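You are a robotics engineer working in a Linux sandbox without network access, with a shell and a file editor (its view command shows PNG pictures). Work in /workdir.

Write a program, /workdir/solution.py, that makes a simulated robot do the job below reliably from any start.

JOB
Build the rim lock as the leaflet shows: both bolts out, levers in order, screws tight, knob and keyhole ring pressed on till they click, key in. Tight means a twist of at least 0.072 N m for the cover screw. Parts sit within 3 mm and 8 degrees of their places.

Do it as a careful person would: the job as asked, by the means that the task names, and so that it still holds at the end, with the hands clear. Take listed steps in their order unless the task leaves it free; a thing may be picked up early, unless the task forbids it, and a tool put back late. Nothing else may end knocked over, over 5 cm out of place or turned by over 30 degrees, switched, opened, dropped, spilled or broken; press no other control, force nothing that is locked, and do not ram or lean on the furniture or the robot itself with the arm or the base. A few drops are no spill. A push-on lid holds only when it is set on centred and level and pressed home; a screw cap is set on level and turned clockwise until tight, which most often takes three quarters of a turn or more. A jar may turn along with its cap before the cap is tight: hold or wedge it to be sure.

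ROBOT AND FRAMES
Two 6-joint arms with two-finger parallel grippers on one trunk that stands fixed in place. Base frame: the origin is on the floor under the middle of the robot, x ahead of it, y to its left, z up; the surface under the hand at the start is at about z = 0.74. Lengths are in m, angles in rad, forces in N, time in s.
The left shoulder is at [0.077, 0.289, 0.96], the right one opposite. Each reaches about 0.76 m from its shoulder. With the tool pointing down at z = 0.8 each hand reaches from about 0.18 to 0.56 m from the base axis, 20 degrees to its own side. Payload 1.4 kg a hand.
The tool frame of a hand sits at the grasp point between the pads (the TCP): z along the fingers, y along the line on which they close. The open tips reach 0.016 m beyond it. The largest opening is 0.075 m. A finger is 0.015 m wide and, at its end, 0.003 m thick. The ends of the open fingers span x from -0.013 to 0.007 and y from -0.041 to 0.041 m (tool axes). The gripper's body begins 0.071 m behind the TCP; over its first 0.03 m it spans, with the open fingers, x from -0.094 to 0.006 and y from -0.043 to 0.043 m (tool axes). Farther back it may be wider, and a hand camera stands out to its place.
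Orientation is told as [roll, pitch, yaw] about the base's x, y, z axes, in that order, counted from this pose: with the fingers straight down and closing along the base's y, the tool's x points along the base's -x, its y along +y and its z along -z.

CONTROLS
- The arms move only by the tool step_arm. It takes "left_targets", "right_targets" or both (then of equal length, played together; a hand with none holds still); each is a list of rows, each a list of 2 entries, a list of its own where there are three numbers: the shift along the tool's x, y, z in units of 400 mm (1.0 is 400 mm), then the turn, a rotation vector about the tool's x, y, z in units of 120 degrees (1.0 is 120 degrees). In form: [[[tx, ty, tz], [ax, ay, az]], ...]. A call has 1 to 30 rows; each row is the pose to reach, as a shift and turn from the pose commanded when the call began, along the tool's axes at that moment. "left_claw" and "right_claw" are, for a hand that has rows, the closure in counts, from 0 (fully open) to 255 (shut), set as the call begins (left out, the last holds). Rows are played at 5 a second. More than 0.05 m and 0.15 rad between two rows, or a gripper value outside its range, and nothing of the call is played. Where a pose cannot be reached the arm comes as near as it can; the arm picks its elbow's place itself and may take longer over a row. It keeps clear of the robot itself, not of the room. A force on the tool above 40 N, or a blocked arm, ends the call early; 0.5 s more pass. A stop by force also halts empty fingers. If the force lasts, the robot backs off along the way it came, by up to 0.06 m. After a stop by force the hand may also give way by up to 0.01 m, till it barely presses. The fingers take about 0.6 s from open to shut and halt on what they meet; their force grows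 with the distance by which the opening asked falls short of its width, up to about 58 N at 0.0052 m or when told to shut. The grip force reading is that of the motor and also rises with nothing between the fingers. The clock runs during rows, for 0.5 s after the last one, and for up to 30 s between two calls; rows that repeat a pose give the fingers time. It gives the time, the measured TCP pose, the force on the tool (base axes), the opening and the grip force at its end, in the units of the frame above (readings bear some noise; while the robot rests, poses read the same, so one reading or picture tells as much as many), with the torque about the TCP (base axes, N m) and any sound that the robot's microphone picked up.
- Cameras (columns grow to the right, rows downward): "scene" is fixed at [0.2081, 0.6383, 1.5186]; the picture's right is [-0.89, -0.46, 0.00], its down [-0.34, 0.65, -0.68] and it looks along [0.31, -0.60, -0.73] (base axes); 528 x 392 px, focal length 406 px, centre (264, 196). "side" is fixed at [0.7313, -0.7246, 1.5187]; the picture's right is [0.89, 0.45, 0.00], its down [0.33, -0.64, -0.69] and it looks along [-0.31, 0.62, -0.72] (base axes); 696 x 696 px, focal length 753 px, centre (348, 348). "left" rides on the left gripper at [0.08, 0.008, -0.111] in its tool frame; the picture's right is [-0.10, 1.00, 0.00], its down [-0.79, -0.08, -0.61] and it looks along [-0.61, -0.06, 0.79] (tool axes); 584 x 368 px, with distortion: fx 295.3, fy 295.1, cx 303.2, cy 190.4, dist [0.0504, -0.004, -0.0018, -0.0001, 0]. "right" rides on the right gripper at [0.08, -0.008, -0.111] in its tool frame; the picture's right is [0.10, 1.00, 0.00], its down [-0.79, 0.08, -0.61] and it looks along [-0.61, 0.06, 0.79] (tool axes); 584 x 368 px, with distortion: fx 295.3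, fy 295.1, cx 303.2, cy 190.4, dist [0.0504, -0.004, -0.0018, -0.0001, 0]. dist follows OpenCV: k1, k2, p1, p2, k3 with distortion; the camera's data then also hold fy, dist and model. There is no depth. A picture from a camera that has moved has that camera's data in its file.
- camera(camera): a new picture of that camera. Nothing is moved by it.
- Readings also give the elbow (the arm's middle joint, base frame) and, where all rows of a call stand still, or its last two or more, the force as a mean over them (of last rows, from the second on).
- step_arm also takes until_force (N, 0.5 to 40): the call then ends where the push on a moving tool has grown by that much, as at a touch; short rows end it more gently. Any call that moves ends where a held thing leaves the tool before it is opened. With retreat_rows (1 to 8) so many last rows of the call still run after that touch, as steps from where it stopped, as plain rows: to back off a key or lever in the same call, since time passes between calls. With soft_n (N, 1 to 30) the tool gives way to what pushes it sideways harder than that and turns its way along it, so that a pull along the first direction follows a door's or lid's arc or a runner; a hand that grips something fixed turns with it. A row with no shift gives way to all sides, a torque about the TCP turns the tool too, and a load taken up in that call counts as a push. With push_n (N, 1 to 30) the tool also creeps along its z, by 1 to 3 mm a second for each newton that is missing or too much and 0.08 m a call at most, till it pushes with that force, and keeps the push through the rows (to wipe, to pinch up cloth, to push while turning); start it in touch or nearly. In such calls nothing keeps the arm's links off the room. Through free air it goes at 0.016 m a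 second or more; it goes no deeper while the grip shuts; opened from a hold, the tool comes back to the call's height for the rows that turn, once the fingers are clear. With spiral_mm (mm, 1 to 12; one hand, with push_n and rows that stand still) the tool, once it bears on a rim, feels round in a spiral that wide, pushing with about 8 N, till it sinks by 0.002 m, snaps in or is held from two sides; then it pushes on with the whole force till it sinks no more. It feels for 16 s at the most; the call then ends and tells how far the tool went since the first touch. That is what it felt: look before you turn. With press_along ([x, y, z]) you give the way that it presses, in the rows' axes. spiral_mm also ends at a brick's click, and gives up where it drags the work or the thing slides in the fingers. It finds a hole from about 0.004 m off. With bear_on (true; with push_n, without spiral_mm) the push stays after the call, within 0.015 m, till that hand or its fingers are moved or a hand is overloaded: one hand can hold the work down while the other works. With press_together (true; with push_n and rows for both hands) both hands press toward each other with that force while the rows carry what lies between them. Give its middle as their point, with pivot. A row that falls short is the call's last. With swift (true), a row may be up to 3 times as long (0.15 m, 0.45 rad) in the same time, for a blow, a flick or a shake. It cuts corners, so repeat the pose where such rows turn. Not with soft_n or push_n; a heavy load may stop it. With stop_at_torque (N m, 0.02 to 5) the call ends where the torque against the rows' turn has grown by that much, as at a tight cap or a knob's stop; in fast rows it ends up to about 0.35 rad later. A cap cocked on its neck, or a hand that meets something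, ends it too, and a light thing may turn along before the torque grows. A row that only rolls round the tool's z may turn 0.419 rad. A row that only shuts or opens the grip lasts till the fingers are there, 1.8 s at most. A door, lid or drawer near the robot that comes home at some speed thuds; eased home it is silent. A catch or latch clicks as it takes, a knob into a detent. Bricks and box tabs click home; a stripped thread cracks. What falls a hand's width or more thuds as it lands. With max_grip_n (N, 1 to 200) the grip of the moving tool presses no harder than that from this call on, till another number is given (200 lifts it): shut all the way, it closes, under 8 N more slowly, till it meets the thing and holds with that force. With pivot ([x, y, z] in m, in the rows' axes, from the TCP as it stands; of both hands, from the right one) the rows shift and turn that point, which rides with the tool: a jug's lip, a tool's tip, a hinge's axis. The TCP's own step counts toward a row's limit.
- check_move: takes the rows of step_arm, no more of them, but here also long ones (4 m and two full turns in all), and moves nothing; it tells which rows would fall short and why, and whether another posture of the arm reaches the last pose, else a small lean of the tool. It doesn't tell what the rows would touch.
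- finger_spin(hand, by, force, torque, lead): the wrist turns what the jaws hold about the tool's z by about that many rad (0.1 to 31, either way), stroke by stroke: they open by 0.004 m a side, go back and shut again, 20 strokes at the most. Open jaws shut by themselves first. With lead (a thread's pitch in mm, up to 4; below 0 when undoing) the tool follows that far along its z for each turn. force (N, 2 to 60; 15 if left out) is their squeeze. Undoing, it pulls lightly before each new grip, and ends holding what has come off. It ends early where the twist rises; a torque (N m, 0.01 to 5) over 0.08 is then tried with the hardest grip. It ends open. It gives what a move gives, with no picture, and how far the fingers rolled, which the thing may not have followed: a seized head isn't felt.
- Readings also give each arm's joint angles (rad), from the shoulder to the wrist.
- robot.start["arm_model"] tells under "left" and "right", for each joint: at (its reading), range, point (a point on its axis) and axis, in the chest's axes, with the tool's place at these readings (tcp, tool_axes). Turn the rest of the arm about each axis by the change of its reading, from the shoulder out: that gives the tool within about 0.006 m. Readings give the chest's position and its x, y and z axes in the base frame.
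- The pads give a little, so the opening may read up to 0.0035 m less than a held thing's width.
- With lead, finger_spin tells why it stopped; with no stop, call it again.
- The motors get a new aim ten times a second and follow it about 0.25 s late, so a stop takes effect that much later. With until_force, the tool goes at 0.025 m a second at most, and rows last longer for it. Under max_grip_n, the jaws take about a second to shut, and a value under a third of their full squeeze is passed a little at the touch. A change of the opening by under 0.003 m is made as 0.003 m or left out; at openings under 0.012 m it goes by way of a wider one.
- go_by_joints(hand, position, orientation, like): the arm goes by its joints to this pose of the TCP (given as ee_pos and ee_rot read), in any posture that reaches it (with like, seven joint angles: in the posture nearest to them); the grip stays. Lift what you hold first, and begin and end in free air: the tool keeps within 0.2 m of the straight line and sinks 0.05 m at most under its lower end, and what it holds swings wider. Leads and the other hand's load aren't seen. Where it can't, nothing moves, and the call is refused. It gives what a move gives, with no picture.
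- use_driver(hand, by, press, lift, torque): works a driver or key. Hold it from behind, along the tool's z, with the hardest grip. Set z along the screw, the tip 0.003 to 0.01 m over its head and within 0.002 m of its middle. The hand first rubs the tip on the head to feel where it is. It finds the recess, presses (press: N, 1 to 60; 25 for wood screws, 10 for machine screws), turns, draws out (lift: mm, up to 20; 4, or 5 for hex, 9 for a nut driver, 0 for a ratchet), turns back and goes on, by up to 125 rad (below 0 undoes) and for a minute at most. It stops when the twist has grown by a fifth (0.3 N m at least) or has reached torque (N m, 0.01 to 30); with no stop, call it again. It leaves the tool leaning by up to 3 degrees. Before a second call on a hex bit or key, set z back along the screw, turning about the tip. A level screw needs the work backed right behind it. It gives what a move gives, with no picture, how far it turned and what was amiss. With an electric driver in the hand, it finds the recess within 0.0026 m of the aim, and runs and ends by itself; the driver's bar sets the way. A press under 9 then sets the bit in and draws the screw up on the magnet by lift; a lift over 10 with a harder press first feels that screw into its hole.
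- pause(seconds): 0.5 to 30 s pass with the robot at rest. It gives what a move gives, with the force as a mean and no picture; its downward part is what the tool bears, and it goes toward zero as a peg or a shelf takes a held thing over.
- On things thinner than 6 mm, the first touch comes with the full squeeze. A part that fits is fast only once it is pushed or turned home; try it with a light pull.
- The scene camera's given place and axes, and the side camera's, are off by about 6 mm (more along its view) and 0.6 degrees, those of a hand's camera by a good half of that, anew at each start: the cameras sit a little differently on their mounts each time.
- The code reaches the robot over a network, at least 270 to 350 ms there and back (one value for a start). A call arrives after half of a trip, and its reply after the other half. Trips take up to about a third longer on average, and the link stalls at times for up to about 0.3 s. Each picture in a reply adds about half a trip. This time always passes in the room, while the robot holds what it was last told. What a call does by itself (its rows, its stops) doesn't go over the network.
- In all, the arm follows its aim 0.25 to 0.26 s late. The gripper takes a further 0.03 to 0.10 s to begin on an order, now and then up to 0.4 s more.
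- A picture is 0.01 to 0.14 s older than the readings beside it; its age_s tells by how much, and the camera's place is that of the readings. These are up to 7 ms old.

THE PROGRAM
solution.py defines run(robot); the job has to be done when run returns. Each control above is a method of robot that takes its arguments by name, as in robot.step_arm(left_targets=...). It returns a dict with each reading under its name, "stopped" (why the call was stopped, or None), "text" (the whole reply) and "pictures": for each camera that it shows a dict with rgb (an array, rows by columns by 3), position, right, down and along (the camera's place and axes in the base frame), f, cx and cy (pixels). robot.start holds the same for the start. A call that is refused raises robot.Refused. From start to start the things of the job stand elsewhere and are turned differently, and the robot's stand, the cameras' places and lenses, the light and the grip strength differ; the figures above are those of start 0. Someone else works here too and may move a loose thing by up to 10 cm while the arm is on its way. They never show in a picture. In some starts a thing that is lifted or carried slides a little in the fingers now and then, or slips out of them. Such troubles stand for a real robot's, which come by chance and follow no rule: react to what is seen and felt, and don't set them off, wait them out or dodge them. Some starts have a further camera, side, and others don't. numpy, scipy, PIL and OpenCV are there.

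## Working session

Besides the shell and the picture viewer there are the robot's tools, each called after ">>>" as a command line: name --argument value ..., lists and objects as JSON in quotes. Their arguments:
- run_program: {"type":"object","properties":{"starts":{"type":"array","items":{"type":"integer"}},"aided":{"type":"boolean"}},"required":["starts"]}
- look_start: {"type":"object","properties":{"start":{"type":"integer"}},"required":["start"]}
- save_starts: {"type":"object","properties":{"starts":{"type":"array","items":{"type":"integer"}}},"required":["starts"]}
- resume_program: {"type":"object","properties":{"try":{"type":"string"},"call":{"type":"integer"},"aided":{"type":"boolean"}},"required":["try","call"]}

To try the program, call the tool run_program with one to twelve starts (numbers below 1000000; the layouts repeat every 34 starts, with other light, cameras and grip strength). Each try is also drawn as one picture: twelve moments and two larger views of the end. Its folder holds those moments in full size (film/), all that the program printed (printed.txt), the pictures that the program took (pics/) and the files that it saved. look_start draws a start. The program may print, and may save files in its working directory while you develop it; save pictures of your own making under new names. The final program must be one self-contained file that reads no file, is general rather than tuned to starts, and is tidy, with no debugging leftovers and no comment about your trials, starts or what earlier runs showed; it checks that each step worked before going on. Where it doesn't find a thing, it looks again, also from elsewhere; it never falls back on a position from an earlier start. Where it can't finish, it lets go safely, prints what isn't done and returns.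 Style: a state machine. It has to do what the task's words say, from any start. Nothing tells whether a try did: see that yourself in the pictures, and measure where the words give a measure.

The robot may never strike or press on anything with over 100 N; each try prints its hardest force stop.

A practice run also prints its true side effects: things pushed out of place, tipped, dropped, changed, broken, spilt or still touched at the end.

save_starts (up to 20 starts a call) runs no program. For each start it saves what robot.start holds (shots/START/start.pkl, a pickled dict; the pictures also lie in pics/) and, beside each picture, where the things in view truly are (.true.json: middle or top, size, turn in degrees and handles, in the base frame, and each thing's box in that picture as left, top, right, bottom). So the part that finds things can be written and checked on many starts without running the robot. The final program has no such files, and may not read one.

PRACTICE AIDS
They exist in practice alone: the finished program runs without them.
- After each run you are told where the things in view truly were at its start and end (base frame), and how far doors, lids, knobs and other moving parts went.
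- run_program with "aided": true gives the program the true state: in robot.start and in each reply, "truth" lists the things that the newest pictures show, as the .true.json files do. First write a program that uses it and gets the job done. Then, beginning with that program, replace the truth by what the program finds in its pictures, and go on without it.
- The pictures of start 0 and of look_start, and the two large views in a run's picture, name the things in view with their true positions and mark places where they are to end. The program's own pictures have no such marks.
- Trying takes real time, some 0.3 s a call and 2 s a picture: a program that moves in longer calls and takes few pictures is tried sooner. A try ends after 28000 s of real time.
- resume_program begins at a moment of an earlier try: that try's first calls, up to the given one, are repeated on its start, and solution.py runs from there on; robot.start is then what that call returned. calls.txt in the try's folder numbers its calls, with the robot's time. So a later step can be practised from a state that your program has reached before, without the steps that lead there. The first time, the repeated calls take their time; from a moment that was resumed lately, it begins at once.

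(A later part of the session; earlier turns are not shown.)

```bash
cd /workdir && cat src/i_bench.py src/k_hunt.py
```

```text
# ---------------------------------------------------------------- what is known of the bench

class Bench:
    """The things on the bench, where they are, and the pictures that tell so."""
    HEADROOM, CLOSE = 22, (200, 230, 270, 340, 420)
    SPOTS = np.array(list(itertools.product(range(210, 820, 20), range(-530, 540, 20), [TABLE])))

    def __init__(self, arms):
        self.arms = arms
        self.case, self.rack, self.stand, self.driver = fixtures()
        self.parts = [*works(), *trim()]
        self.named = {part.name: part for part in self.parts}
        self.things = [self.case, self.rack, self.stand, self.driver, *self.parts]
        self.views, self.bench_views, self.lock_views = [], [], []
        self.rounds = 0
        self.clutter = None

    def others(self, *things):
        return [(other.shape, other.where) for other in self.things if other.where is not None and other not in things]

    def over_lock(self, point, margin):
        return all(np.abs(apply(inv(self.case.where), point)[:2]) < np.add((75, 56), margin))

    def match(self, views, part, where):
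        """A match for a part near a pose, by the cue that shows its edges best there."""
        cue = "shade" if self.over_lock(apply(where, part.shape.centre), 5) else part.cue
        return Match(views, part.shape, self.others(part), cue)

    def roof(self, points):
        """The height of whatever stands on the bench beneath or beside each point."""
        heights = self.clutter.roof(points)
        for shape, where in self.others():
            corners = apply(where, np.vstack(shape.corners))
            near = ((points > corners.min(0) - 20) & (points < corners.max(0) + 20))[..., :2].all(-1)
            heights[near] = np.maximum(heights[near], corners[:, 2].max())
        return heights

    def leaflet_gap(self, points):
        return self.clutter.leaflet_gap(points)

    def use(self, arm):
        """Gets the other arm out of the way of this one."""
        for other in self.arms:
            if other is not arm:
                other.park()
        return arm

    def look_at(self, spot, distances=CLOSE):
        """A picture of a spot from the hand that can see it from most nearly above."""
        def awkwardness(arm):
            tools, flaws = arm.vantages(spot, distances)
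            return (flaws + 0.05 * arm.effort(tools)).min(initial=np.inf)
        return self.use(min(self.arms, key=awkwardness)).look_at(spot, distances)

    def look_twice(self, spot, distances=CLOSE, details=()):
        """Two pictures of a spot, and of some details round it, from well apart; none if it is out of reach."""
        pairs = []
        for arm in self.arms:
            tools, flaws = arm.vantages(spot, distances)
            if len(details) and len(tools):
                own = next(view for view in self.bench_views if view.arm is arm)
                flaws += 3 * (1 - clarity(own, tools @ arm.mount, details)).sum(1)
            pairs.append((*arm.stereo(spot, tools, flaws), arm))
        _, tools, arm = min(pairs, key=lambda pair: pair[0])
        return [self.look_from(arm, tool) for tool in tools]

    def look_from(self, arm, tool):
        self.use(arm).open_wide()
        arm.travel(tool)
        return arm.look()

    # ---- surveying

    def look_round(self):
        """Takes pictures till every spot of the bench has been in plain sight, each time from other places."""
        rng, views, wanted = np.random.default_rng(self.rounds), [], np.ones(len(self.SPOTS), np.float32)
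        self.rounds += 1
        for arm in self.arms:
            self.use(arm).open_wide()
            own = arm.sign * self.SPOTS[:, 1] > 0
            spots = rng.choice(self.SPOTS[own], 200)
            tools = np.concatenate([rng.permutation(arm.vantages(spot, [340])[0])[:12] for spot in spots])
            clarities, chosen = clarity(arm.look(), tools @ arm.mount, self.SPOTS), []
            while (gains := np.minimum(clarities, wanted) @ (own * wanted ** 2)).max() > 1.5:
                chosen.append(gains.argmax())
                wanted = np.maximum(wanted - clarities[chosen[-1]], 0)
            while chosen:
                views.append(self.look_from(arm, tools[chosen.pop(arm.effort(tools[chosen]).argmin())]))
        return views

    def calibrate(self, sightings):
        adjust(self.arms, sightings)
        for view in self.views:
            view.arm.place(view)

    def settle_case(self, sightings):
        """Calibrates on the largest group of sightings of the case that agree."""
        poses = [sighting.view.camera @ sighting.seen for sighting in sightings]
        agree = np.array([[np.linalg.norm((a - b)[:3, 3]) < 50 and angle_between(a, b) < 15 for b in poses] for a in poses])
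        best = np.argmax(agree @ [sighting.score for sighting in sightings])
        self.case.where = poses[best]
        self.calibrate(list(itertools.compress(sightings, agree[best])))

    def survey(self):
        """Finds the case, measures the arms against it, and then finds everything else."""
        self.bench_views = self.look_round()
        self.views += self.bench_views
        for arm in self.arms:
            own = [view for view in self.views if view.arm is arm]
            arm.find_eye([view.picture for view in own])
            for view in own:
                arm.place(view)
        self.views += [self.look_at(place[:3, 3], [380]) for _, place in likely_places(self.case, pose(), self.views, [], 1)]
        sightings = list(filter(None, (first_sighting(self.case, view) for view in self.views)))
        if not sightings:
            raise Setback("the lock case was not found")
        self.settle_case(sightings)
        for arm in self.arms[::-1]:
            for tool in varied_vantages(arm, self.case.middle, 6):
                self.views.append(self.look_from(arm, tool))
                sightings += filter(None, [first_sighting(self.case, self.views[-1])])
        self.settle_case(sightings)
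        plain = [part for part in self.parts if part.colour != "steel"]
        things = [self.rack, self.stand, *sorted(plain, key=lambda part: -part.shape.radius)]
        for _ in range(2):
            for thing in things:
                self.locate(thing, self.views)
            self.calibrate([sighting for view in self.views for thing in (self.case, *things)
                            if thing.where is not None and (sighting := next_sighting(thing, view, self.others(thing)))])
        self.locate(self.driver, self.views)
        self.named["spindle"].where = None if self.stand.where is None else shifted(self.stand.where, Z * 4)
        for name in ("key", "spring", "first screw", "second screw"):
            self.identify(self.named[name], self.views)
        self.clutter = Clutter(self.views, self.others(self.named["cover"]))    # what the cover lies on stays behind
        for arm in self.arms:
            arm.ground = self
        seats = np.vstack([apply(self.case.where @ part.home, part.shape.some(8)) for part in self.parts])
        self.lock_views = [self.register(view) for view in self.look_twice(self.case.middle, (230, 260, 290), seats)]
        for view in self.bench_views + self.lock_views:
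            view.keep(self.things)
        self.views = []

    def sightings(self, thing, views):
        """The places at which some pictures may show a thing, as (likelihood, pose), the likeliest first."""
        for rest in thing.rests:
            bottom = TABLE + apply(rest, np.vstack(thing.shape.corners))[:, 2].min()
            found = search(thing, rest, views, self.others(thing) if bottom < TABLE + 10 else self.others(thing, self.rack))
            if found and found[0][0] > 0.4 * thing.least_score:
                return found
        return []

    def locate(self, thing, views):
        """Looks for a thing in some pictures, and tells how likely it is to lie where it was found."""
        likelihood, where = (self.sightings(thing, views) or [(0, None)])[0]
        found = likelihood > thing.least_score / 2
        thing.where = where if found else None
        thing.tumbled = found and thing.cue == "tint" and sunk_share(thing.shape, where, self.others(thing)) > 0.02
        return likelihood

    def identify(self, part, views):
        """Locates a part with close looks at its likeliest places, since from afar a stain or a glint may pass for it."""
        part.where = None
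        for _, where in self.sightings(part, views)[:4]:
            views += self.look_twice(apply(where, part.shape.centre))
            if self.locate(part, views) > 0.5 * part.least_score + 0.12:
                break

    def sight_lock(self, view, *in_front):
        """The case's pose as a close picture has it."""
        cover = self.named["cover"]
        anchor, place = (cover, cover.home) if cover.fitted else (self.case, pose())
        match = Match([view], anchor.shape, [*self.others(anchor), *in_front])
        _, found = track(match, anchor.where, pose(anchor.middle), sigmas((1.5, 1.5, 0.6), (0.3, 0.3, 0.7)),
                         (steps(6, 1), steps(6, 1), [0], [0], [0], steps(2, 1)))
        return found @ inv(place)

    def register(self, view):
        """Corrects a picture's camera so that it shows the case where that is known to be."""
        view.camera = self.case.where @ inv(self.sight_lock(view)) @ view.camera
        return view


class Clutter:
    """Where the table bears something that is none of the known things."""
    HEIGHT, LAYER = 28, 12

    def __init__(self, views, known):
        chart = Chart(views, TABLE + 3, known, "table")
        x, y = np.moveaxis(chart.cells[..., :2], -1, 0)
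        taken = ndimage.binary_opening(chart.looks[0] < -0.5, np.ones((4, 4)))
        leaflet = ndimage.binary_opening(taken & (x > LEAFLET_FOOT) & (np.abs(y) < 500), np.ones((12, 50)))
        foot = ndimage.minimum_filter1d(np.where(leaflet, x, np.inf).min(0), 25)
        heights = np.where(leaflet, np.minimum((x - foot) / LEAFLET_SLOPE, LEAFLET_TOP), -1)
        heights[-1] = LEAFLET_TOP
        self.low = chart.low
        self.distances = np.array([ndimage.distance_transform_edt(~solid).astype(np.float16) * Chart.CELL for solid in (
            taken, *[heights >= level for level in range(0, LEAFLET_TOP + 1, self.LAYER)])])

    def _at(self, layers, points):
        cells = np.clip(np.rint((points[..., :2] - self.low) / Chart.CELL), 0, np.array(self.distances.shape[1:]) - 1)
        return self.distances[(layers, *np.moveaxis(cells.astype(int), -1, 0))]

    def gap(self, points):
        return np.maximum(self._at(0, points), points[..., 2] - TABLE - self.HEIGHT)

    def roof(self, points):
        tall = np.where(points[..., 0] > LEAFLET_FOOT + 80, 100, self.HEIGHT + 10)
        return TABLE + np.where(self._at(0, points) < 20, tall, 10)

    def leaflet_gap(self, points):
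        """How far points stay from the leaflet that leans at the back of the bench."""
        up = points[..., 2] - TABLE
        return np.maximum(self._at(1 + up.clip(0, LEAFLET_TOP).astype(int) // self.LAYER, points), up - LEAFLET_TOP)


# ---------------------------------------------------------------- looking for a part that has gone astray

def novelty(view, before):
    """From 0 to 1, how much each pixel differs from an earlier picture from the same place, shadows aside."""
    now = view.tints(0.9)
    then = sample(before.tints(0.9), before.project(view.ground(TABLE + 20)))
    then += np.median((now - then)[::4, ::4], axis=(0, 1))
    low, high = (spread(then, np.ones((3, 3), np.uint8)) for spread in (cv2.erode, cv2.dilate))
    change = np.maximum(np.maximum(now - high, (low - now) * np.float32([0.25, 1, 1])), 0)
    return ramp(np.linalg.norm(change / (0.2, 0.06, 0.06), axis=2), 0.4, 1.1)


def jostled(poses, centre, spread, rng):
    """The poses, each shifted and turned at random about a point of the thing."""
    twists = rng.normal(size=(len(poses), 6)) * spread * (rng.random((len(poses), 6)) < 0.6)
    result = poses.copy()
    result[:, :3, :3] = rot(twists[:, 3:]) @ poses[:, :3, :3]
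    result[:, :3, 3] += twists[:, :3] + (poses - result)[:, :3, :3] @ centre
    return result


class Hunt:
    """Looks for a part that may lie anywhere and anyhow, by its colour and by what has changed on the bench."""
    POINTS = 300

    def __init__(self, bench, part, leniency=1.0):
        self.bench, self.part, self.leniency = bench, part, leniency
        self.revisited, self.tried = {}, []

    # ---- pictures

    def add(self, view, before=None):
        """Works out, from -1 to 1, how much each pixel of a picture speaks for the part."""
        bench, part = self.bench, self.part
        view.materials = materials(view)
        table, free, own = (view.materials[name] for name in ("table", "free", part.colour))
        table *= 1 - own * (part.colour == "green")
        unlike = [thing for thing in bench.things if part.colour in ("red", "green", "blue") or (
            thing is not bench.case and part.colour in ("brass", "yellow") and thing.colour in ("dark", "steel"))]
        known = silhouette(view, bench.others(part), 2) | (bench.clutter.gap(view.ground(TABLE + 3)) < 3)
        pro, con = np.where(known, own * ~silhouette(view, bench.others(part, *unlike), 2), 1 - table), table
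        if before and before.scene[part] is not None:
            stale = [(thing.shape, then) for thing, then in before.scene.items()
                     if then is not None and (thing is part or not np.array_equal(then, thing.where))]
            stale += [(thing.shape, thing.where) for thing, then in before.scene.items()
                      if thing.where is not None and thing is not part and not np.array_equal(then, thing.where)]
            fresh, changed = ~silhouette(view, stale, 3), novelty(view, before)
            pro = np.where(fresh, changed * (1 - table), pro)
            con = np.maximum(con, fresh * (1 - 0.7 * own))
        view.signs = (free * (pro - (1 - pro) * con)).astype(np.float32)
        view.materials["sought"] = (1 + view.signs) / 2
        return view

    def revisit(self, before):
        if before not in self.revisited:
            view = self.bench.look_from(before.arm, before.arm.true_pose(before.reading))
            self.revisited[before] = self.add(self.bench.register(view) if before in self.bench.lock_views else view, before)
        return self.revisited[before]

    # ---- poses

    def agreement(self, views, where):
        """From -1 to 1, how much the pixels that a pose covers speak for the part."""
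        points, others = apply(where, (self.part.mark or self.part.shape).some(self.POINTS)), self.bench.others(self.part)
        signs = np.concatenate([sample(view.signs, view.project(points))[view.sees(points + Z, others)] for view in views])
        return signs.sum() / (len(signs) + 10)

    def room(self, points):
        return np.minimum(gaps(points, self.bench.others(self.part)), points[..., 2] - TABLE)

    def likelihood(self, views, poses):
        """How well each pose covers the signs of the part, and rests on something without sinking into it."""
        shape = self.part.shape
        points = apply_each(poses, shape.some(self.POINTS))
        cell, covered = 1.3 * np.sqrt(shape.area / self.POINTS), 0.0
        for view in views:
            uv = view.project(points)
            size = cell * view.focal[0] / np.linalg.norm(points[0, 0] - view.eye)
            cells = (uv // size).astype(int) % 32 @ (32, 1) + 1024 * np.arange(len(poses))[:, None]
            covered += (sample(view.signs, uv) / np.bincount(cells.ravel())[cells]).sum(1)
        room = self.room(points[:, :100] + Z)
        return covered * cell ** 2 / (shape.area / 4 * len(views)) - 2 * (room < 0).mean(1) - 0.03 * room.min(1).clip(2)

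    def rough_poses(self, views, spot):
        """A few unlike poses near a spot that suit the signs, by random search."""
        part, shape, rng = self.part, self.part.shape, np.random.default_rng(0)
        square = np.tile(Rotation.create_group("O").as_matrix(), (100, 1, 1))
        turns = np.concatenate([Rotation.random(1200, random_state=0).as_matrix(),
                                spun(2, rng.uniform(0, 2 * np.pi, len(square)))[:, :3, :3] @ square])
        poses = np.array([lying(shape, r, TABLE) for r in turns])
        poses[:, :2, 3] += spot[:2] + rng.normal(size=(len(poses), 2)) * (4 + shape.radius / 5)
        poses[:, 2, 3] += rng.uniform(-0.3, 1, len(poses)).clip(0) * min(self.bench.roof(spot[None])[0] - TABLE, 45)
        scores = np.concatenate([self.likelihood(views, some) for some in np.array_split(poses, 4)])
        for count, scale in zip(np.geomspace(120, 24, 22).astype(int), np.geomspace(1, 0.1, 22)):
            best = np.argsort(-scores)[:count]
            tries = jostled(np.repeat(poses[best], 9, 0), shape.centre, scale * sigmas(6 + shape.radius / 6, 25), rng)
            tries[::9] = poses[best]
            results = self.likelihood(views, tries).reshape(count, 9)
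            poses, scores = tries[results.argmax(1) + 9 * np.arange(count)], results.max(1)
        unlike = []
        for where in poses[np.argsort(-scores)]:
            if all(np.dot(part.apart(where, other), (3, 1)) > 14 for other in unlike):
                unlike.append(where)
        middle = pose(shape.centre)
        flips = [unlike[0] @ middle @ pose(r=turn(axis, 180)) @ inv(middle) for axis in (X, Y, Z)]
        return unlike[:6] + flips

    def settled(self, views, where):
        """Slides a pose along the line of sight till it rests on something, since pictures tell distances poorly."""
        points, slides = apply(where, self.part.shape.skin), steps(10, 0.5)
        sight = unit(sum(unit(view.eye - points.mean(0)) for view in views))
        room = self.room(points + slides[:, None, None] * sight).min(1)
        return shifted(where, sight * slides[np.argmin(np.abs(room - 0.3).clip(0.6) + np.abs(slides) / 4)])

    def polished(self, views, where):
        """Score and mean pose of the fits to each picture by itself, since each camera may be a little off."""
        centre = self.part.shape.centre
        matches = [self.bench.match([view], self.part, where) for view in views]
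        fits = [match.refine(where, pose(apply(where, centre)), sigmas((1.5, 1.5, 0.5), 1.5)) for match in matches]
        twist = np.mean([twist_between(where, fit, centre) for fit in fits], axis=0)
        return np.mean([match.score(fit) for match, fit in zip(matches, fits)]), nudged(where, twist, apply(where, centre))

    def fit(self, views, guess):
        match, frame = self.bench.match(views, self.part, guess), pose(apply(guess, self.part.shape.centre), guess[:3, :3])
        swing = steps(1, 1) * min(8.0, 200 / self.part.shape.radius)
        found = match.search(guess, frame, *[steps(3, 1.5)] * 3, swing, swing, swing)
        found = match.refine(match.refine(found, frame, sigmas(2, 4)), frame, sigmas(2, 4), (1, 0.7, 0.7))
        resting, floating = self.polished(views, self.settled(views, found)), self.polished(views, found)
        return resting if resting[0] > 0.85 * floating[0] else floating

    def convincing(self, score, agreement):
        least = self.part.least_score
        return score > self.leniency * least and score + 0.4 * agreement > np.sqrt(self.leniency) * (least + 0.13)

    def is_decoy(self, score, where):
        """An empty hole looks a little like the screw that belongs in it."""
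        seats = [self.bench.case.where @ part.home for part in self.bench.parts if part.finish == "screw"]
        return self.part.finish == "screw" and score < 0.43 and min(self.part.apart(where, seat)[0] for seat in seats) < 8

    def examine(self, spot):
        """Takes a close look at a spot, and tells whether the part is there."""
        bench, part = self.bench, self.part
        self.tried.append(spot)
        close = [self.add(bench.register(view) if bench.over_lock(spot, 70) else view) for view in bench.look_twice(spot)]
        if not close:
            return False
        if bench.over_lock(spot, 40):
            close += map(self.revisit, bench.lock_views)
        views = list(dict.fromkeys(close + best_views(list(self.revisited.values()), part.shape, pose(spot), [], 2)))
        home, guesses = bench.case.where @ part.home, self.rough_poses(views, spot)
        guesses += [home] if bench.over_lock(spot, 0) else [part.nearest_rest(guess) for guess in guesses[:1] + guesses[-3:]]
        fits = [self.fit(close, guess) for guess in guesses]
        fits = [(0 if self.is_decoy(score, where) else score, where) for score, where in fits]
        merits = ([score + 0.06 * (part.rests_at(where, 3) or part.apart(where, home)[0] < 3) for score, where in fits]
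                  + 0.2 * self.likelihood(views, np.array([where for _, where in fits])))
        score, where = fits[merits.argmax()]
        if not self.convincing(score, self.agreement(views, where)):
            return False
        skin = apply(where, part.shape.skin)
        alone = gaps(skin, bench.others(part)).min() > 4 and bench.clutter.gap(skin).min() > 2
        part.lay(where, 6 if alone else 2.5)
        return True

    # ---- searches

    def suspects(self, last):
        """The spots at which the pictures show signs of the part, the likeliest first."""
        shape, chart = self.part.shape, Chart(self.revisited.values(), TABLE + 12, [], "sought")
        size = (3 + shape.radius / 2.5) / Chart.CELL
        shares = cv2.GaussianBlur(chart.looks[0].clip(0), (0, 0), size) * 2 * np.pi * (size * Chart.CELL) ** 2 / (shape.area / 6)
        peaks = (shares == ndimage.maximum_filter(shares, int(3 * size))) & (shares > 0.15) & (platform_gap(chart.cells) > 35)
        ranks = np.abs(np.log(shares[peaks])) + np.linalg.norm((chart.cells[peaks] - last)[:, :2], axis=1) / 150
        return [spot for spot in chart.cells[peaks][np.argsort(ranks)]
                if all(np.linalg.norm(spot - other) > 15 for other in self.tried)]

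    def search(self, befores, last):
        for before in befores:
            self.revisit(before)
        return any(self.examine(spot) for spot in self.suspects(last)[:3])

    def find(self, last):
        """Looks near where the part was last, then all over the bench, and then once more from other places."""
        bench, self.part.where = self.bench, None
        near = best_views(bench.bench_views, COVER, flat(*last[:2], TABLE), [], 2)
        first = bench.lock_views + near[:1] if bench.over_lock(last, 90) else near
        if self.search(first, last) or self.search(bench.lock_views + bench.bench_views, last):
            return True
        self.revisited, self.tried = {view: self.add(view) for view in bench.look_round()}, []
        spots = [apply(where, self.part.shape.centre) for _, where in bench.sightings(self.part, list(self.revisited))]
        return any(map(self.examine, spots[:2])) or self.search([], last)

    def at_home(self):
        """Looks at the lock from two sides, and tells whether the part is in its place."""
        bench, part = self.bench, self.part
        views, home = [self.revisit(before) for before in bench.lock_views], bench.case.where @ part.home
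        slips = steps(6, 1), steps(6, 1), steps(3, 3), [0], [0], steps(9, 3)
        score, part.where = track(bench.match(views, part, home), home, pose(apply(home, part.shape.centre)),
                                  sigmas((1, 1, 1), (1.5, 1.5, 2)), slips)
        return self.convincing(score, self.agreement(views, part.where)) and part.is_in(home)
```

```bash
cd /workdir && cat src/j_plan.py src/k_hold.py
```

```text
# ---------------------------------------------------------------- choosing hands and grips

RELEASE = 3.5
HAND = hand_points(0)
SPREAD = hand_points(1) - HAND
SIGHT = np.linspace((80, 0, -111), (15, 0, 16), 10)
MARGIN = np.clip(-HAND[:, 2] - 10, 0, 35) / 5


def moved(tools, by):
    tools = tools.copy()
    tools[..., :3, 3] += by
    return tools


def hand_at(tools, openings):
    return apply_each(tools, HAND + SPREAD * np.asarray(openings)[..., None, None])


def roomiest_opening(tool, width, least, things):
    """The opening, at least so much over a part's width, that leaves the fingers most room from it and from other things."""
    openings = np.minimum(width + np.arange(least, 17, 1.5), WIDEST)
    points = hand_at(tool[None], openings)
    dip = np.maximum(TABLE + 0.5 - points[..., 2].min(1), 0)
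    return openings[np.min([gaps(points, things).min(1), (openings - width) / 2, 9 - 3 * dip], axis=0).argmax()]


def spread_out(tools, costs, count):
    """Indices of up to so many cheap grips that differ in their attitudes."""
    costs, chosen = costs.copy(), []
    while len(chosen) < count and np.isfinite(costs).any():
        chosen.append(costs.argmin())
        likeness = (tools[:, :3, :3] * tools[chosen[-1], :3, :3]).sum((1, 2))
        costs += np.exp((likeness - 3) * 8)
        costs[chosen[-1]] = np.inf
    return np.array(chosen, int)


@dataclass
class Plan:
    """A hand takes a part and puts it home, or sets it down at `stop`, or holds it out there for the other.

    With `drag` it only lays a fingertip on the part and draws it that far.
    """
    cost: float = np.inf
    arm: Arm = None
    grip: Grip = None
    stop: np.ndarray = None
    taker: Arm = None
    taker_grip: Grip = None
    drag: np.ndarray = None


def cheapest(*plans):
    return min(plans, key=lambda plan: plan.cost, default=Plan())


class Planner:
    """Weighs all grips of a part by reach and clearance, for each hand and each way to its home."""
    RELAY, HANDOVER = 3.0, 3.5
    MEETING = np.array([330.0, 0.0, TABLE + 190])

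    def __init__(self, bench, part):
        self.bench, self.part, self.others = bench, part, bench.others(part)
        grips = [g for g in part.grips if (part.shape.gap(hand_at(g.tool, g.width + g.slack)) - MARGIN).min() > 0.4]
        self.grips = [Grip(twin @ g.tool, g.width, g.slack, g.cost, g.final) for twin in part.twins for g in grips]
        self.tools, self.widths, self.slacks, self.own, final = (np.array([getattr(g, key) for g in self.grips])
                                                                 for key in ("tool", "width", "slack", "cost", "final"))
        self.own += part.shunned(self.tools)
        self.home = {}
        for arm in bench.arms:
            costs = np.full(len(final), np.inf)
            costs[final] = self.home_costs(arm, self.tools[final], self.widths[final])
            self.home[arm] = np.tile(costs.reshape(len(part.twins), -1).min(0), len(part.twins))

    # ---- what a pose of the hand costs

    def reach_costs(self, arm, tools, rise):
        leeway = np.minimum(arm.leeway(tools), arm.leeway(moved(tools, rise)))
        return np.where(leeway > 2, 5 / np.maximum(leeway, 1) + 2.5 * (1 + tools[..., 2, 2]), np.inf)

    def costs(self, arm, tools, widths, slacks, rise, most=400):
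        """The cost of each pose of the hand, which comes to it from `rise` away."""
        costs = self.reach_costs(arm, tools, rise)
        ok = np.isfinite(costs) & (platform_gap(apply_each(tools, SIGHT)) > 8).all(1)
        heights = tools[ok, 2, :3] @ HAND.T + tools[ok, 2, :3] @ SPREAD.T * widths[ok, None] + tools[ok, 2, 3:]
        ok[ok] = (heights - MARGIN > TABLE - 0.6).all(1)
        rise = np.broadcast_to(rise, (len(tools), 3))
        for some in np.array_split(np.flatnonzero(ok), ok.sum() // most + 1):
            points = hand_at(tools[some], (widths + slacks)[some])
            free = ((self.bench.leaflet_gap(points) > MARGIN) & (platform_gap(points) > 25)).all(1)
            room = np.min([(gaps(points + share * rise[some, None], self.others) - MARGIN).min(1)
                           for share in (0, 0.2, 0.5)], axis=0)
            cluttered = (self.bench.clutter.gap(points) < MARGIN + 1).mean(1)
            dip = np.maximum(TABLE - points[..., 2].min(1), 0)
            costs[some] += (np.where(free & (room > 0), np.maximum(3 - room, 0) ** 2 / 4, np.inf)
                            + 4 * np.sqrt(cluttered) + (dip / 1.5) ** 2)
        return np.where(ok, costs, np.inf)

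    def home_costs(self, arm, tools, widths, lift=0.0):
        home = shifted(self.bench.case.where @ self.part.home, Z * (self.part.drop + lift))
        steepness = unit(apply_each(home @ tools, SIGHT[:1])[:, 0] - apply(home, self.part.tip))[:, 2]
        return self.costs(arm, home @ tools, widths, RELEASE, Z * (self.part.entry + 15)) + 2 * (1 - steepness)

    def pick_costs(self, arm, where, among=slice(None)):
        tools = where @ self.tools[among]
        return self.costs(arm, tools, self.widths[among], self.slacks[among], 30 * way_in(tools)) + self.own[among]

    def down_costs(self, arm, places, tools, widths):
        """What it costs to set the part down in some grips, and by how much it falls as the fingers touch first."""
        falls = np.maximum(TABLE - hand_at(places @ tools, widths)[..., 2].min(1), 0)
        return self.costs(arm, moved(places @ tools, falls[:, None] * Z), widths, 8, 35 * Z) + falls / 3, falls

    # ---- the ways home

    def without_stop(self, picks):
        plans = []
        for arm, costs in picks.items():
            g = np.argmin(costs + self.home[arm])
            plans.append(Plan(costs[g] + self.home[arm][g], arm, self.grips[g]))
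        return cheapest(*plans)

    def handovers(self, arm, among):
        """For each of some grips, the best plan that passes the part on to the other hand."""
        taker = next(other for other in self.bench.arms if other is not arm)
        onward = self.home[taker] + self.own
        takes = spread_out(self.tools, onward, 40)
        attitudes = Rotation.random(700, random_state=0).as_matrix()
        stops = np.array([pose(self.MEETING - r @ self.part.shape.centre, r) for r in attitudes])
        give, take = (self.reach_costs(a, t := stops[:, None] @ self.tools[k], -45 * t[..., :3, 2])
                      + 3 * np.maximum(a.sign * t[..., 1, 2] + 0.4, 0) for a, k in ((arm, among), (taker, takes)))
        plans = []
        for column, g in enumerate(among):
            giver = [(shape, self.tools[g] @ where) for shape, where in hand_shapes(self.widths[g] + RELEASE)]
            room = np.min([(gaps(hand_at(self.tools[takes] @ pose(-Z * back), (self.widths + self.slacks)[takes]), giver)
                            - MARGIN).min(1, initial=99) for back in (0, 15)], axis=0)
            total = give[:, column, None] + take + onward[takes] + np.where(room > 0.5, 3 / np.maximum(room, 0.5), np.inf)
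            plans.append(Plan())
            if np.isfinite(total).any():
                stop, t = np.unravel_index(total.argmin(), total.shape)
                plans[-1] = Plan(total.min() + self.HANDOVER, arm, self.grips[g], stops[stop], taker, self.grips[takes[t]])
        return plans

    def with_handover(self, picks):
        plans = []
        for arm, costs in picks.items():
            among = spread_out(self.tools, costs, 25)
            for g, plan in zip(among, self.handovers(arm, among)):
                plan.cost += costs[g]
                plans.append(plan)
        return cheapest(*plans)

    def free_places(self, rest):
        """Poses on the table, in one attitude, with room all round."""
        rng = np.random.default_rng(len(self.part.failed_grips))
        spots = rng.uniform((250, -400, 0), (520, 400, 360), (2500, 3))
        places = np.array([flat(x, y, TABLE, yaw) @ rest for x, y, yaw in spots])
        points = apply_each(places, self.part.shape.some(60))
        room = np.minimum(gaps(points, self.others), self.bench.clutter.gap(points)).min(1)
        return places[(room > min(11, room.max() - 0.1)) & (points[..., 0].min(1) > 225)][:600]

    def with_relay(self, picks, rest, onward):
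        """The best plan that sets the part down, in that attitude, where a hand can take it better."""
        places = self.free_places(rest)
        upright = 3 * (1 + (rest @ self.tools)[:, 2, 2])
        firsts = {arm: spread_out(self.tools, costs + upright, 30) for arm, costs in picks.items()}
        seconds = {arm: spread_out(self.tools, costs + self.own + upright, 40) for arm, costs in onward.items()}
        rough = sum(np.min([(self.reach_costs(arm, places[:, None] @ self.tools[among], 45 * Z) + costs[arm][among])
                            .min(1, initial=np.inf) for arm, among in side.items()], axis=0)
                    for side, costs in ((firsts, picks), (seconds, onward)))
        best = Plan()
        for place in places[np.argsort(rough)[:25]]:
            again = min((self.pick_costs(arm, place, among) + onward[arm][among]).min(initial=np.inf)
                        for arm, among in seconds.items())
            for arm, among in firsts.items():
                costs, falls = self.down_costs(arm, place, self.tools[among], self.widths[among])
                total = picks[arm][among] + costs + again + self.RELAY
                if total.min(initial=np.inf) < best.cost:
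                    k = total.argmin()
                    best = Plan(total[k], arm, self.grips[among[k]], shifted(place, falls[k] * Z))
        return best

    def drags(self):
        """The shifts along the bench that have room, and what taking the part costs after each."""
        part = self.part
        points = apply(part.where, part.shape.some(80))
        among = np.flatnonzero((part.where @ self.tools)[:, 2, 2] < -0.5)
        among = among[::len(among) // 700 + 1]
        for by in (turn(Z, yaw) @ X * length for yaw in range(0, 360, 30) for length in (25, 55, 90)):
            swept = points + np.linspace(by / 6, by, 8)[:, None] + Z
            if gaps(swept, self.others).min() > 0 and self.bench.clutter.gap(swept[-1]).min() > 0 and swept[..., 0].min() > 215:
                cost = min(self.pick_costs(arm, shifted(part.where, by), among).min(initial=np.inf) for arm in self.bench.arms)
                yield by, min(cost, 20 + (part.middle + by)[0] / 50) + np.linalg.norm(by) / 40

    def with_drag(self):
        """The best plan that draws the part, under a fingertip, to where it can be taken."""
        part, plans = self.part, []
        skin = apply(part.where, part.shape.skin)
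        crest = skin[skin[:, 2] > skin[:, 2].max() - 1.5]
        turns = Rotation.random(5000, random_state=len(part.failed_grips)).as_matrix()
        drags = sorted(self.drags(), key=lambda drag: drag[1])[:5]
        for arm, opening in itertools.product(self.bench.arms, (0.0, WIDEST)):
            spot = crest[np.argmin(np.linalg.norm(crest - arm.linkage.base, axis=1)
                                   + 2 * np.linalg.norm(crest - part.middle, axis=1))]
            tips = hand_points(opening)[:20] @ np.swapaxes(turns, 1, 2)
            lowest = np.exp(tips[..., 2:].min(1, keepdims=True) - tips[..., 2:])
            tools = np.array([pose(spot - tip, r) for tip, r in zip((tips * lowest).sum(1) / lowest.sum(1), turns)])
            tools = tools[(turns[:, 2, 2] < -0.3) & (turns[:, 2, 0] < 0.6)]
            widths = np.full(len(tools), opening)
            costs = self.costs(arm, tools, widths, 0, 20 * Z) + opening / 50 + part.shunned(inv(part.where) @ tools)
            among = np.argsort(costs)[:60]
            for by, onward in drags:
                total = costs[among] + sum(self.costs(arm, moved(tools[among], share * by), widths[among], 0, 20 * Z)
                                           for share in (0.5, 1)) / 4
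                tool = inv(part.where) @ tools[among[total.argmin()]]
                plans.append(Plan(total.min() + onward, arm, Grip(tool, opening, 0, 0, False), drag=by))
        return cheapest(*plans)

    def for_pressing(self):
        """The hand and grip that take the part most nearly upright in its home."""
        home = self.bench.case.where @ self.part.home
        slants = np.degrees(np.arccos(np.clip(-(home @ self.tools)[:, 2, 2], -1, 1)))
        return self.without_stop({arm: self.pick_costs(arm, home) + slants for arm in self.bench.arms})

    def best(self):
        part = self.part
        picks = {arm: self.pick_costs(arm, part.where) for arm in self.bench.arms}
        upright = lying(part.shape, part.nearest_rest(part.where)[:3, :3])
        plan = self.without_stop(picks)
        if plan.cost > self.RELAY + 1.5:
            plan = cheapest(plan, self.with_relay(picks, upright, self.home))
        if plan.cost > self.HANDOVER + 3:
            plan = cheapest(plan, self.with_handover(picks))
        if not np.isfinite(plan.cost):
            rest = lying(part.shape, part.where[:3, :3])
            onward = {arm: np.full(len(self.grips), np.inf) for arm in self.bench.arms}
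            for arm, costs in onward.items():
                among = spread_out(self.tools, self.own + 10 * (1 + (rest @ self.tools)[:, 2, 2]), 25)
                costs[among] = [p.cost for p in self.handovers(arm, among)]
            plan = self.with_relay(picks, rest, onward)
        return plan if np.isfinite(plan.cost) else self.with_drag()

    def face_home(self, hold):
        """Takes the held part as that of its twins which goes home best, and tells whether it can go home at all."""
        in_hands = hold.in_hand @ self.part.twins
        costs = self.home_costs(hold.arm, np.linalg.inv(in_hands), np.full(len(in_hands), hold.grip.width), 2.0)
        hold.in_hand, hold.seat = in_hands[costs.argmin()], hold.seat @ self.part.twins[costs.argmin()]
        return np.isfinite(costs.min())

    def way_down(self, hold):
        """A place on the table for a part that is in a hand, in its usual attitude if that can be."""
        shape = self.part.shape
        hanging = lying(shape, HAND_DOWN @ hold.in_hand[:3, :3], TABLE)
        for attitude in (self.part.nearest_rest(hanging), hanging, hold.where):
            places = self.free_places(lying(shape, attitude[:3, :3]))
            costs, falls = self.down_costs(hold.arm, places, inv(hold.in_hand), np.full(len(places), hold.arm.opening))
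            if np.isfinite(costs).any():
                return shifted(places[costs.argmin()], falls[costs.argmin()] * Z)
        raise Setback(f"there is no place to set the {self.part.name} down")


# ---------------------------------------------------------------- a part in a hand

def track(match, guess, frame, doubt, *searches, toll=0.0):
    """Score and pose of a thing that most likely lies at the guess, but may have moved within some ranges.

    A move has to improve the score by `toll` for each mm.
    """
    spreads = (1.5, 1, 0.7, 0.7)
    near = match.refine(guess, frame, doubt, spreads)
    best = match.score(near), near
    bar = 1.15 * best[0] + 0.03
    for ranges in searches:
        far = match.refine(match.search(guess, frame, *ranges), frame, 3 * doubt, spreads)
        score, way = match.score(far), np.linalg.norm(apply(far - near, match.shape.skin), axis=1).max()
        if score - toll * way > bar:
            best, bar = (score, far), score - toll * way
    return best


class Hold:
    """A part between the fingers of one hand."""
    SPOTS = np.dstack(np.meshgrid(steps(4, 0.25), steps(4, 0.25)))
    SWINGS, BEARING, TURNING = (2.0, 3.5, 5.0, 5.0), 0.4, 1.15

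    def __init__(self, bench, arm, part, grip, where):
        """Shuts the fingers on a part that is at `where`."""
        self.bench, self.arm, self.part, self.grip = bench, arm, part, grip
        off = inv(arm.tool) @ where @ grip.tool
        self.in_hand = self.seat = pose(off[:3, 3] * (1, 0, 1), rot(rotvec(off[:3, :3]) * Y)) @ inv(grip.tool)
        arm.clicked = part.fast = False
        self.centre_search((0, 0))
        if grip.width < 13:
            arm.set_opening(0, 3)
        arm.set_opening(0)

    def bear(self):
        self.arm.load, self.arm.weight = apply(self.in_hand, self.part.shape.some(200)), self.part.weight

    @property
    def where(self):
        return self.arm.tool @ self.in_hand

    @property
    def firm(self):
        return max(0.85 * self.grip.width - 4.3, 0.6) < self.arm.opening < self.grip.width + 2

    def tool_for(self, where):
        return where @ inv(self.in_hand)

    def inspect(self, view):
        """Measures how the part sits in the fingers, starting from where it was last seen to come to rest."""
        tool, where = self.arm.tool, self.arm.tool @ self.seat
        up = (where[:3, :3] @ self.part.home[2, :3]) if self.grip.final else Z
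        frame = pose(apply(tool, Z * 10), np.c_[unit(np.cross(tool[:3, 1], up)), tool[:3, 1],
                                                unit(np.cross(np.cross(tool[:3, 1], up), tool[:3, 1]))])
        large = self.part.shape.radius > 20
        slips = [(steps(6, 1), steps(1, 1), steps(6, 2), [0], steps(12, 2), steps(2, 2)),
                 (steps(2, 1), steps(1, 1), steps(2, 2), [0], steps(6, 2), steps(20, 1))] if large else []
        score, where = track(self.bench.match([view], self.part, where), where, frame,
                             sigmas((0.7, 0.4, 0.6), (0.7, 1.5, 1.5)), *slips, toll=0.006)
        self.in_hand = inv(tool) @ where
        shift, angle = self.part.apart(self.seat, self.in_hand)
        if large and (shift > 1.5 or angle > 2.5):
            self.seat = self.in_hand
        self.part.where = None
        self.bear()
        return score

    def seen_from(self, view):
        """Measures how the part sits in the fingers from the other hand's picture, and tells its pose in that picture."""
        guess, fingers = self.arm.tool, hand_shapes(self.arm.opening)[:2]
        match = Match([view], Group((self.part.shape, self.in_hand), *fingers))
        frame = pose(apply(guess, TIPS), view.camera[:3, :3])
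        tool = match.search(guess, frame, steps(9, 1), steps(9, 1), steps(6, 3) + 3, [0], [0], steps(2, 2))
        tool = match.refine(tool, frame, sigmas(2, 1))
        sight = unit(apply(tool, TIPS) - view.eye)
        tool = shifted(tool, sight * (sight @ twist_between(tool, guess, TIPS)[:3]))    # the motors tell the distance better
        match = Match([view], self.part.shape, [(shape, tool @ where) for shape, where in fingers])
        _, where = track(match, tool @ self.in_hand, tool @ pose(10 * Z), sigmas((1, 0.5, 1), (0.5, 2, 1)),
                         (steps(4, 1), [0], steps(4, 1), [0], steps(10, 1), [0]), toll=0.006)
        self.in_hand = self.seat = inv(tool) @ where
        return where

    # ---- feeling it into its place

    def offset(self, home):
        return apply(self.where, self.part.tip) - apply(home, self.part.tip)

    def centre_search(self, spot):
        """Sets how likely the way in is to lie at each of the spots."""
        self.belief = 1 / (1 + ((self.SPOTS - spot) ** 2).sum(-1) / 4) ** 2

    def stir(self, home, spot, heights, swings, forces):
        """Circles about a spot at some heights, twisting a little and bearing down, and tells where the part ends up."""
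        part, arm, phases = self.part, self.arm, self.TURNING * np.arange(len(heights))
        tip = apply(home, part.tip)
        twist = min(0.8 / np.linalg.norm((apply(home, part.shape.skin) - tip)[:, :2], axis=1).max(), 0.09) / 4
        tools = [self.tool_for(nudged(home, np.r_[spot + swing * np.array([np.cos(phase), np.sin(phase)]),
                                                  height, 0, 0, twist * swing * np.sin(0.7 * phase)], tip))
                 for height, swing, phase in zip(heights, swings, phases)]
        arm.rock(arm.aims_for([arm.tool, *tools], np.r_[0, forces], apply(self.in_hand, part.tip)))
        return self.offset(home)

    def tap(self, home, spot, rim, swing):
        """Comes down on a rim, and slides over it in a widening spiral with a light load."""
        rows = np.arange(28)
        return self.stir(home, spot, rim + np.interp(rows, (0, 2, 20, 27), (3, -1, -1, -2.5)),
                         np.interp(rows, (1, 18, 21, 27), (0, swing, swing, 0)),
                         np.interp(rows, (0, 2, 20, 27), (0, self.BEARING, self.BEARING, 1)))

    def push(self, home, start):
        rows = np.arange(10)
        return self.stir(home, start[:2], np.interp(rows, (-1, 4), (start[2], max(start[2] - 6, self.part.drop))),
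                         np.interp(rows, (-1, 3, 9), (0, 1.5, 0)), np.interp(rows, (2, 8), (0, 1)))

    def feel_in(self, home):
        """Works the part down as far as it goes, trying again beside where it is held up, and tells whether it is in."""
        part, height = self.part, self.part.entry
        for swing in self.SWINGS:
            spot = self.SPOTS.reshape(-1, 2)[ndimage.gaussian_filter(self.belief, 2).argmax()]
            at = self.tap(home, spot, height, swing)
            if height - at[2] > 4:
                self.centre_search(np.clip(0.7 * at[:2], -1.5, 1.5))
            while height - at[2] > 1.5 and at[2] > part.drop + 0.5:
                height, at = at[2], self.push(home, at)
            if (height := at[2]) < part.enough:
                return True
            self.belief *= 1 - 0.6 * np.exp(-((self.SPOTS - spot) ** 2).sum(-1) / swing) * (swing > 2)
        return height < part.proud

    def line_up(self, home):
        """Shifts a bolt, which is free to slide in its place, till it stands out as far as it should."""
        for _ in range(5):
            if abs(short := 0.4 - self.offset(home) @ home[:3, 0]) < 0.7:
                break
            goal = shifted(self.arm.tool, short * home[:3, 0] - Z)
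            self.arm.ease(*glide(shifted(goal, 5 * Z), goal, 2.0, True), force=0.5)

    def let_go(self, way):
        """Opens the fingers as far as there is room, and takes them away."""
        arm = self.arm
        self.part.where, self.part.fast = self.where, arm.clicked
        arm.play([arm.reading] * 2)
        arm.set_opening(roomiest_opening(arm.tool, self.grip.width, RELEASE, self.bench.others(self.part)))
        arm.unload()
        arm.move(shifted(arm.tool, way), 8.0)
```

```bash
cd /workdir && cat src/k_screw.py src/l_job.py
```

```text
# ---------------------------------------------------------------- turning a screw with the fingers

class Spinner:
    """One hand, upright over a screw that stands in its hole."""
    YAWS = np.arange(360, -360, -7.5)
    PITCH, TIGHT = 0.7, 0.1
    OPEN, SHUT = 19.0, 6.5

    def __init__(self, bench, screw):
        self.bench, self.screw = bench, screw
        self.home = bench.case.where @ screw.home
        self.arm = bench.use(max(bench.arms, key=lambda arm: len(self.sweep(arm))))
        self.yaws = self.sweep(self.arm)
        if len(self.yaws) < 8:
            raise Setback(f"no hand can turn the {screw.name}")

    def tools(self, yaws):
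        """Poses with the fingertips round the head, just above the cover."""
        return np.array([pose(apply(self.home, Z * 31), turn(Z, yaw) @ HAND_DOWN) for yaw in yaws])

    def sweep(self, arm):
        """The longest clockwise run of yaws that an arm can go through."""
        tools = self.tools(self.YAWS)
        runs, count = ndimage.label(np.minimum(arm.leeway(tools), arm.leeway(moved(tools, 18 * Z))) > 3)
        return max((self.YAWS[runs == k + 1] for k in range(count)), key=len, default=[])

    def measure(self):
        """Looks at the screw, and tells how far it stands above its seat."""
        self.arm.set_opening(self.OPEN)
        self.arm.travel(shifted(self.tools(self.yaws)[0], 14 * Z))
        view = self.arm.look()
        self.home = self.bench.sight_lock(view) @ self.screw.home
        guess = shifted(self.home, Z * (self.screw.where - self.home)[2, 3])
        score, self.screw.where = track(Match([view], SCREW, self.bench.others(self.screw)), guess, self.home,
                                        sigmas((0.4, 0.4, 2), (3, 3, 0.1)), ([0], [0], steps(8, 1), [0], [0], [0]))
        height = (self.screw.where - self.home)[2, 3]
        if score < 0.28 or height < -2.5:
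            raise Setback(f"the {self.screw.name} is not in its hole")
        return height

    def run_down(self, depth):
        """Turns the screw in, stroke by stroke, by about that depth or till it grows stiff."""
        arm, tools = self.arm, self.tools(self.yaws)
        aims = arm.aims_for(tools)
        arm.land(tools[0], Z, 10)
        start = arm.aim
        for _ in range(int(depth / self.PITCH * len(self.YAWS) / 2 / len(aims)) + 1):
            start = shifted(start, 0.7 * twist_between(arm.tool, tools[0], TIPS)[:3])
            arm.set_opening(self.SHUT)
            gripped = arm.opening > self.SHUT + 0.3
            stiff = gripped and not arm.try_play(aims, stop_at_torque=self.TIGHT + 0.04)
            arm.set_opening(self.OPEN)
            if stiff or not gripped:
                break
            arm.play([shifted(aim, 4 * Z) for aim in (*aims[::-3], start, start)], swift=True)
            arm.play([shifted(start, 2 * Z), start])
        arm.move(shifted(arm.tool, 14 * Z))

    def tighten(self):
        """Turns on with the wrist's own feel for the twist, and tells whether that rose to the full torque at once."""
        arm = self.arm
        arm.land(self.tools(self.yaws)[0], Z, 10)
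        arm.take(arm.robot.finger_spin(hand=arm.side, by=2.0, force=20, torque=self.TIGHT, lead=self.PITCH))
        rolled = re.search(r"fingers rolled: (-?[\d.]+)", arm.reply["text"])
        tight = "rose to the torque" in arm.reply["text"] and bool(rolled) and abs(float(rolled[1])) < 0.8
        arm.lose_aim()
        arm.move(shifted(arm.tool, 16 * Z))
        return tight


# ---------------------------------------------------------------- the job

class Job:
    """The state machine. Each state is a method that returns the next one, or None at the end."""
    PATIENCE = 12

    def __init__(self, robot):
        self.robot = robot
        self.bench = Bench([Arm(robot, side) for side in ("right", "left")])
        self.part = self.plan = self.hold = self.hunt = None
        self.last_seen = np.array([400.0, 0.0, TABLE])
        self.setbacks = 0

    def step(self, state):
        """Runs one state. A setback leads to recovery, and too many with one part to giving up."""
        try:
            return state()
        except (Setback, ValueError, self.robot.Refused) as setback:
            print(f"{state.__name__}: {setback}")
            self.setbacks += 1
            return self.recover if self.setbacks <= self.PATIENCE else self.give_up

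    @property
    def home(self):
        return self.bench.case.where @ self.part.home

    @property
    def leniency(self):
        """With each setback, a little less has to show of a part for it to count as seen."""
        return max(0.9 ** self.setbacks, 0.6)

    # ---- getting hold of a part

    def survey(self):
        for arm in self.bench.arms:
            arm.park()
        self.bench.survey()
        return self.next_part

    def next_part(self):
        self.part = next((part for part in self.bench.parts if not part.fitted), None)
        if not self.part:
            return self.finish
        return self.find if self.part.where is None or self.part.tumbled else self.choose

    def sighted(self, view):
        """Corrects the pose of the lying part by a close picture, and tells whether that shows it."""
        part = self.part
        doubt = sigmas((1.5, 1.5, 1), (2, 2, 3)) if part.tumbled else sigmas((1.5, 1.5, 0.5), (0.3, 0.3, 3))
        yaws = [0] if part.is_round(part.where) else steps(9, 3)
        score, where = track(self.bench.match([view], part, part.where), part.at_rest(part.where), pose(part.middle),
                             doubt, (steps(7, 1), steps(7, 1), [0], [0], [0], yaws))
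        if score > self.leniency * part.least_score:
            part.where = where
        return part.where is where

    def confirm(self, view):
        if not self.sighted(view):
            raise Setback(f"the {self.part.name} is not where it was")

    def choose(self):
        self.plan = Planner(self.bench, self.part).best()
        if not np.isfinite(self.plan.cost):
            raise Setback(f"no hand can get at the {self.part.name}")
        return self.pick if self.plan.drag is None else self.drag

    def drag(self):
        arm, part, grip = self.bench.use(self.plan.arm), self.part, self.plan.grip
        arm.set_opening(grip.width)
        arm.travel(shifted(part.where @ grip.tool, 20 * Z))
        self.confirm(arm.look())
        arm.move(shifted(part.where @ grip.tool, 3 * Z), 4.0)
        arm.drag(self.plan.drag)
        part.where = shifted(part.where, self.plan.drag)
        self.setbacks += 1
        return self.find if self.setbacks <= self.PATIENCE else self.give_up

    def pick(self):
        arm, part, grip = self.bench.use(self.plan.arm), self.part, self.plan.grip
        way = way_in(part.where @ grip.tool)
        opening = roomiest_opening(part.where @ grip.tool, grip.width, grip.slack, self.bench.others())
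        arm.set_opening(opening if opening >= grip.width + 11 else grip.width + 14)
        arm.travel(shifted(part.where @ grip.tool, 45 * way))
        self.confirm(arm.look())
        if opening < grip.width + 11:
            arm.set_opening(opening)
        arm.ease(shifted(part.where @ grip.tool, 18 * way))
        self.confirm(arm.look())
        arm.land(part.where @ grip.tool, way, 12)
        self.take_hold(arm, grip, part.where)
        self.hold.inspect(arm.look())
        arm.move(shifted(arm.tool, 45 * Z), 8.0)
        self.see_held()
        return self.fit if self.plan.stop is None else self.hand_over if self.plan.taker else self.set_down

    def take_hold(self, arm, grip, where):
        hold = Hold(self.bench, arm, self.part, grip, where)
        if not hold.firm:
            raise Setback(f"the fingers missed the {self.part.name}")
        self.hold = hold

    def see_held(self):
        """Looks at the part in the fingers, and returns the picture."""
        view, hidden = self.hold.arm.look(), self.part.colour == "steel" and not self.hold.grip.final
        if not self.hold.firm or self.hold.inspect(view) < (0 if hidden else 0.8 * self.leniency ** 3 * self.part.least_score):
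            raise Setback(f"the {self.part.name} is not in the fingers as it should be")
        return view

    def let_go(self, way):
        hold, self.hold = self.hold, None
        hold.let_go(way)

    def set_down(self):
        hold, stop, part = self.hold, self.plan.stop, self.part
        self.bench.use(hold.arm).travel(hold.tool_for(shifted(stop, 35 * Z)))
        hold.inspect(hold.arm.look())
        hold.arm.ease(*[hold.tool_for(shifted(stop, height * Z)) for height in (7, 5, 3, 1, 0, -1, -1.5)], force=0.6)
        self.let_go(40 * way_in(hold.arm.tool))
        part.lay(part.where, 5)
        return self.choose if not part.tumbled and self.sighted(hold.arm.look()) else self.find

    def hand_over(self):
        giving, taker, grip, part = self.hold, self.plan.taker, self.plan.taker_grip, self.part
        giver = giving.arm
        giver.travel(giving.tool_for(self.plan.stop))
        self.see_held()
        where, fingers = giving.where, [(shape, giver.tool @ place) for shape, place in hand_shapes(giver.opening)]
        taker.set_opening(roomiest_opening(where @ grip.tool, grip.width, grip.slack, [(part.shape, where), *fingers]))
        taker.travel(where @ grip.tool @ pose(-45 * Z))
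        for back in (18, 0):
            where = giving.seen_from(taker.look())
            taker.land(where @ grip.tool @ pose(-back * Z), -taker.tool[:3, 2], 10)
        self.take_hold(taker, grip, where)
        giving.let_go(-45 * giver.tool[:3, 2])
        self.hold.seen_from(giver.look())
        giver.park()
        self.see_held()
        return self.fit

    # ---- putting it in

    def sight_home(self):
        view = self.see_held()
        return self.bench.sight_lock(view, (self.part.shape, self.hold.where)) @ self.part.home

    def fit(self):
        hold, part, arm = self.hold, self.part, self.hold.arm
        if not Planner(self.bench, part).face_home(hold):
            raise Setback(f"the {part.name} sits badly in the fingers")
        arm.travel(hold.tool_for(shifted(self.home, Z * (part.entry + 18))))
        home = self.sight_home()
        for _ in range(4):
            arm.ease(hold.tool_for(shifted(home, Z * (part.entry + 7))))
            home = self.sight_home()
            if hold.feel_in(home):
                if part.slides:
                    hold.line_up(home)
                self.let_go(Z * (part.entry + 22))
                part.where = shifted(self.home, Z * (4 if part.finish == "screw" else 0))
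                return self.fasten
        raise Setback(f"the {part.name} would not go in")

    def fasten(self):
        if self.part.fast or not self.part.finish:
            return self.check
        return self.screw_down if self.part.finish == "screw" else self.press_home

    def press_home(self):
        part = self.part
        plan = Planner(self.bench, part).for_pressing()
        if not np.isfinite(plan.cost):
            raise Setback(f"no hand can press the {part.name} on")
        arm, grip = self.bench.use(plan.arm), plan.grip
        arm.set_opening(grip.width + grip.slack)
        arm.travel(shifted(self.home @ grip.tool, 25 * Z))
        home = shifted(self.bench.sight_lock(arm.look()) @ part.home, Z)
        arm.land(home @ grip.tool, Z, 12)
        self.take_hold(arm, grip, home)
        arm.press()
        if not arm.clicked:
            raise Setback(f"the {part.name} did not click")
        self.let_go(Z * (part.entry + 22))
        return self.check

    def screw_down(self):
        spinner = Spinner(self.bench, self.part)
        height = spinner.measure()
        for _ in range(7):
            spinner.run_down(max(height, 1.0))
            height = spinner.measure()
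            if height < 2 and spinner.tighten():
                self.part.fast = True
                return self.check
        raise Setback(f"the {self.part.name} would not tighten")

    def check(self):
        hunt = Hunt(self.bench, self.part, self.leniency)
        if not hunt.at_home():
            raise Setback(f"the {self.part.name} is not seen in its place")
        return self.accept(hunt)

    def accept(self, hunt):
        """Notes the part as fitted, and how the lock looks with it."""
        self.part.where, self.part.fitted = self.home, True
        self.bench.lock_views = [hunt.revisit(before).keep(self.bench.things) for before in self.bench.lock_views]
        self.plan, self.setbacks = None, 0
        return self.next_part

    # ---- setbacks

    def recover(self):
        """Gets the empty hands clear. A part that is still held is set down, and any other is looked for."""
        if self.plan:
            self.part.failed_grips += [grip.tool for grip in (self.plan.grip, self.plan.taker_grip) if grip]
            self.plan = None
        if self.hold:
            self.hold.arm.take(self.robot.pause(seconds=1))
            if not self.hold.firm:
                self.part.where, self.hold = self.hold.where, None
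        for arm in self.bench.arms:
            if not arm.parked and not (self.hold and self.hold.arm is arm):
                arm.withdraw()
        if self.part:
            return self.put_back if self.hold else self.find
        return self.next_part if self.bench.lock_views else self.survey

    def put_back(self):
        self.plan = Plan(stop=Planner(self.bench, self.part).way_down(self.hold))
        return self.set_down

    def find(self):
        part = self.part
        if part.where is not None:
            self.last_seen = part.middle
        hunt = self.hunt = self.hunt or Hunt(self.bench, part, self.leniency)
        found, self.hunt = hunt.find(self.last_seen), None
        if not found:
            raise Setback(f"the {part.name} was not found")
        if not part.is_in(self.home):
            return self.choose
        return self.fasten if part.finish and not part.fast else self.accept(hunt)

    def give_up(self):
        """Sets down what is held, gets the hands clear and says what is left to do."""
        if self.hold and self.step(self.put_back) == self.set_down:
            self.step(self.set_down)
        self.hold = None
        self.step(self.recover)
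        self.step(self.finish)
        print("Not done:", ", ".join(part.name for part in self.bench.parts if not part.fitted) or "parking the hands")

    def finish(self):
        for arm in self.bench.arms:
            arm.park()


def run(robot):
    job = Job(robot)
    state = job.survey
    while state:
        state = job.step(state)
```

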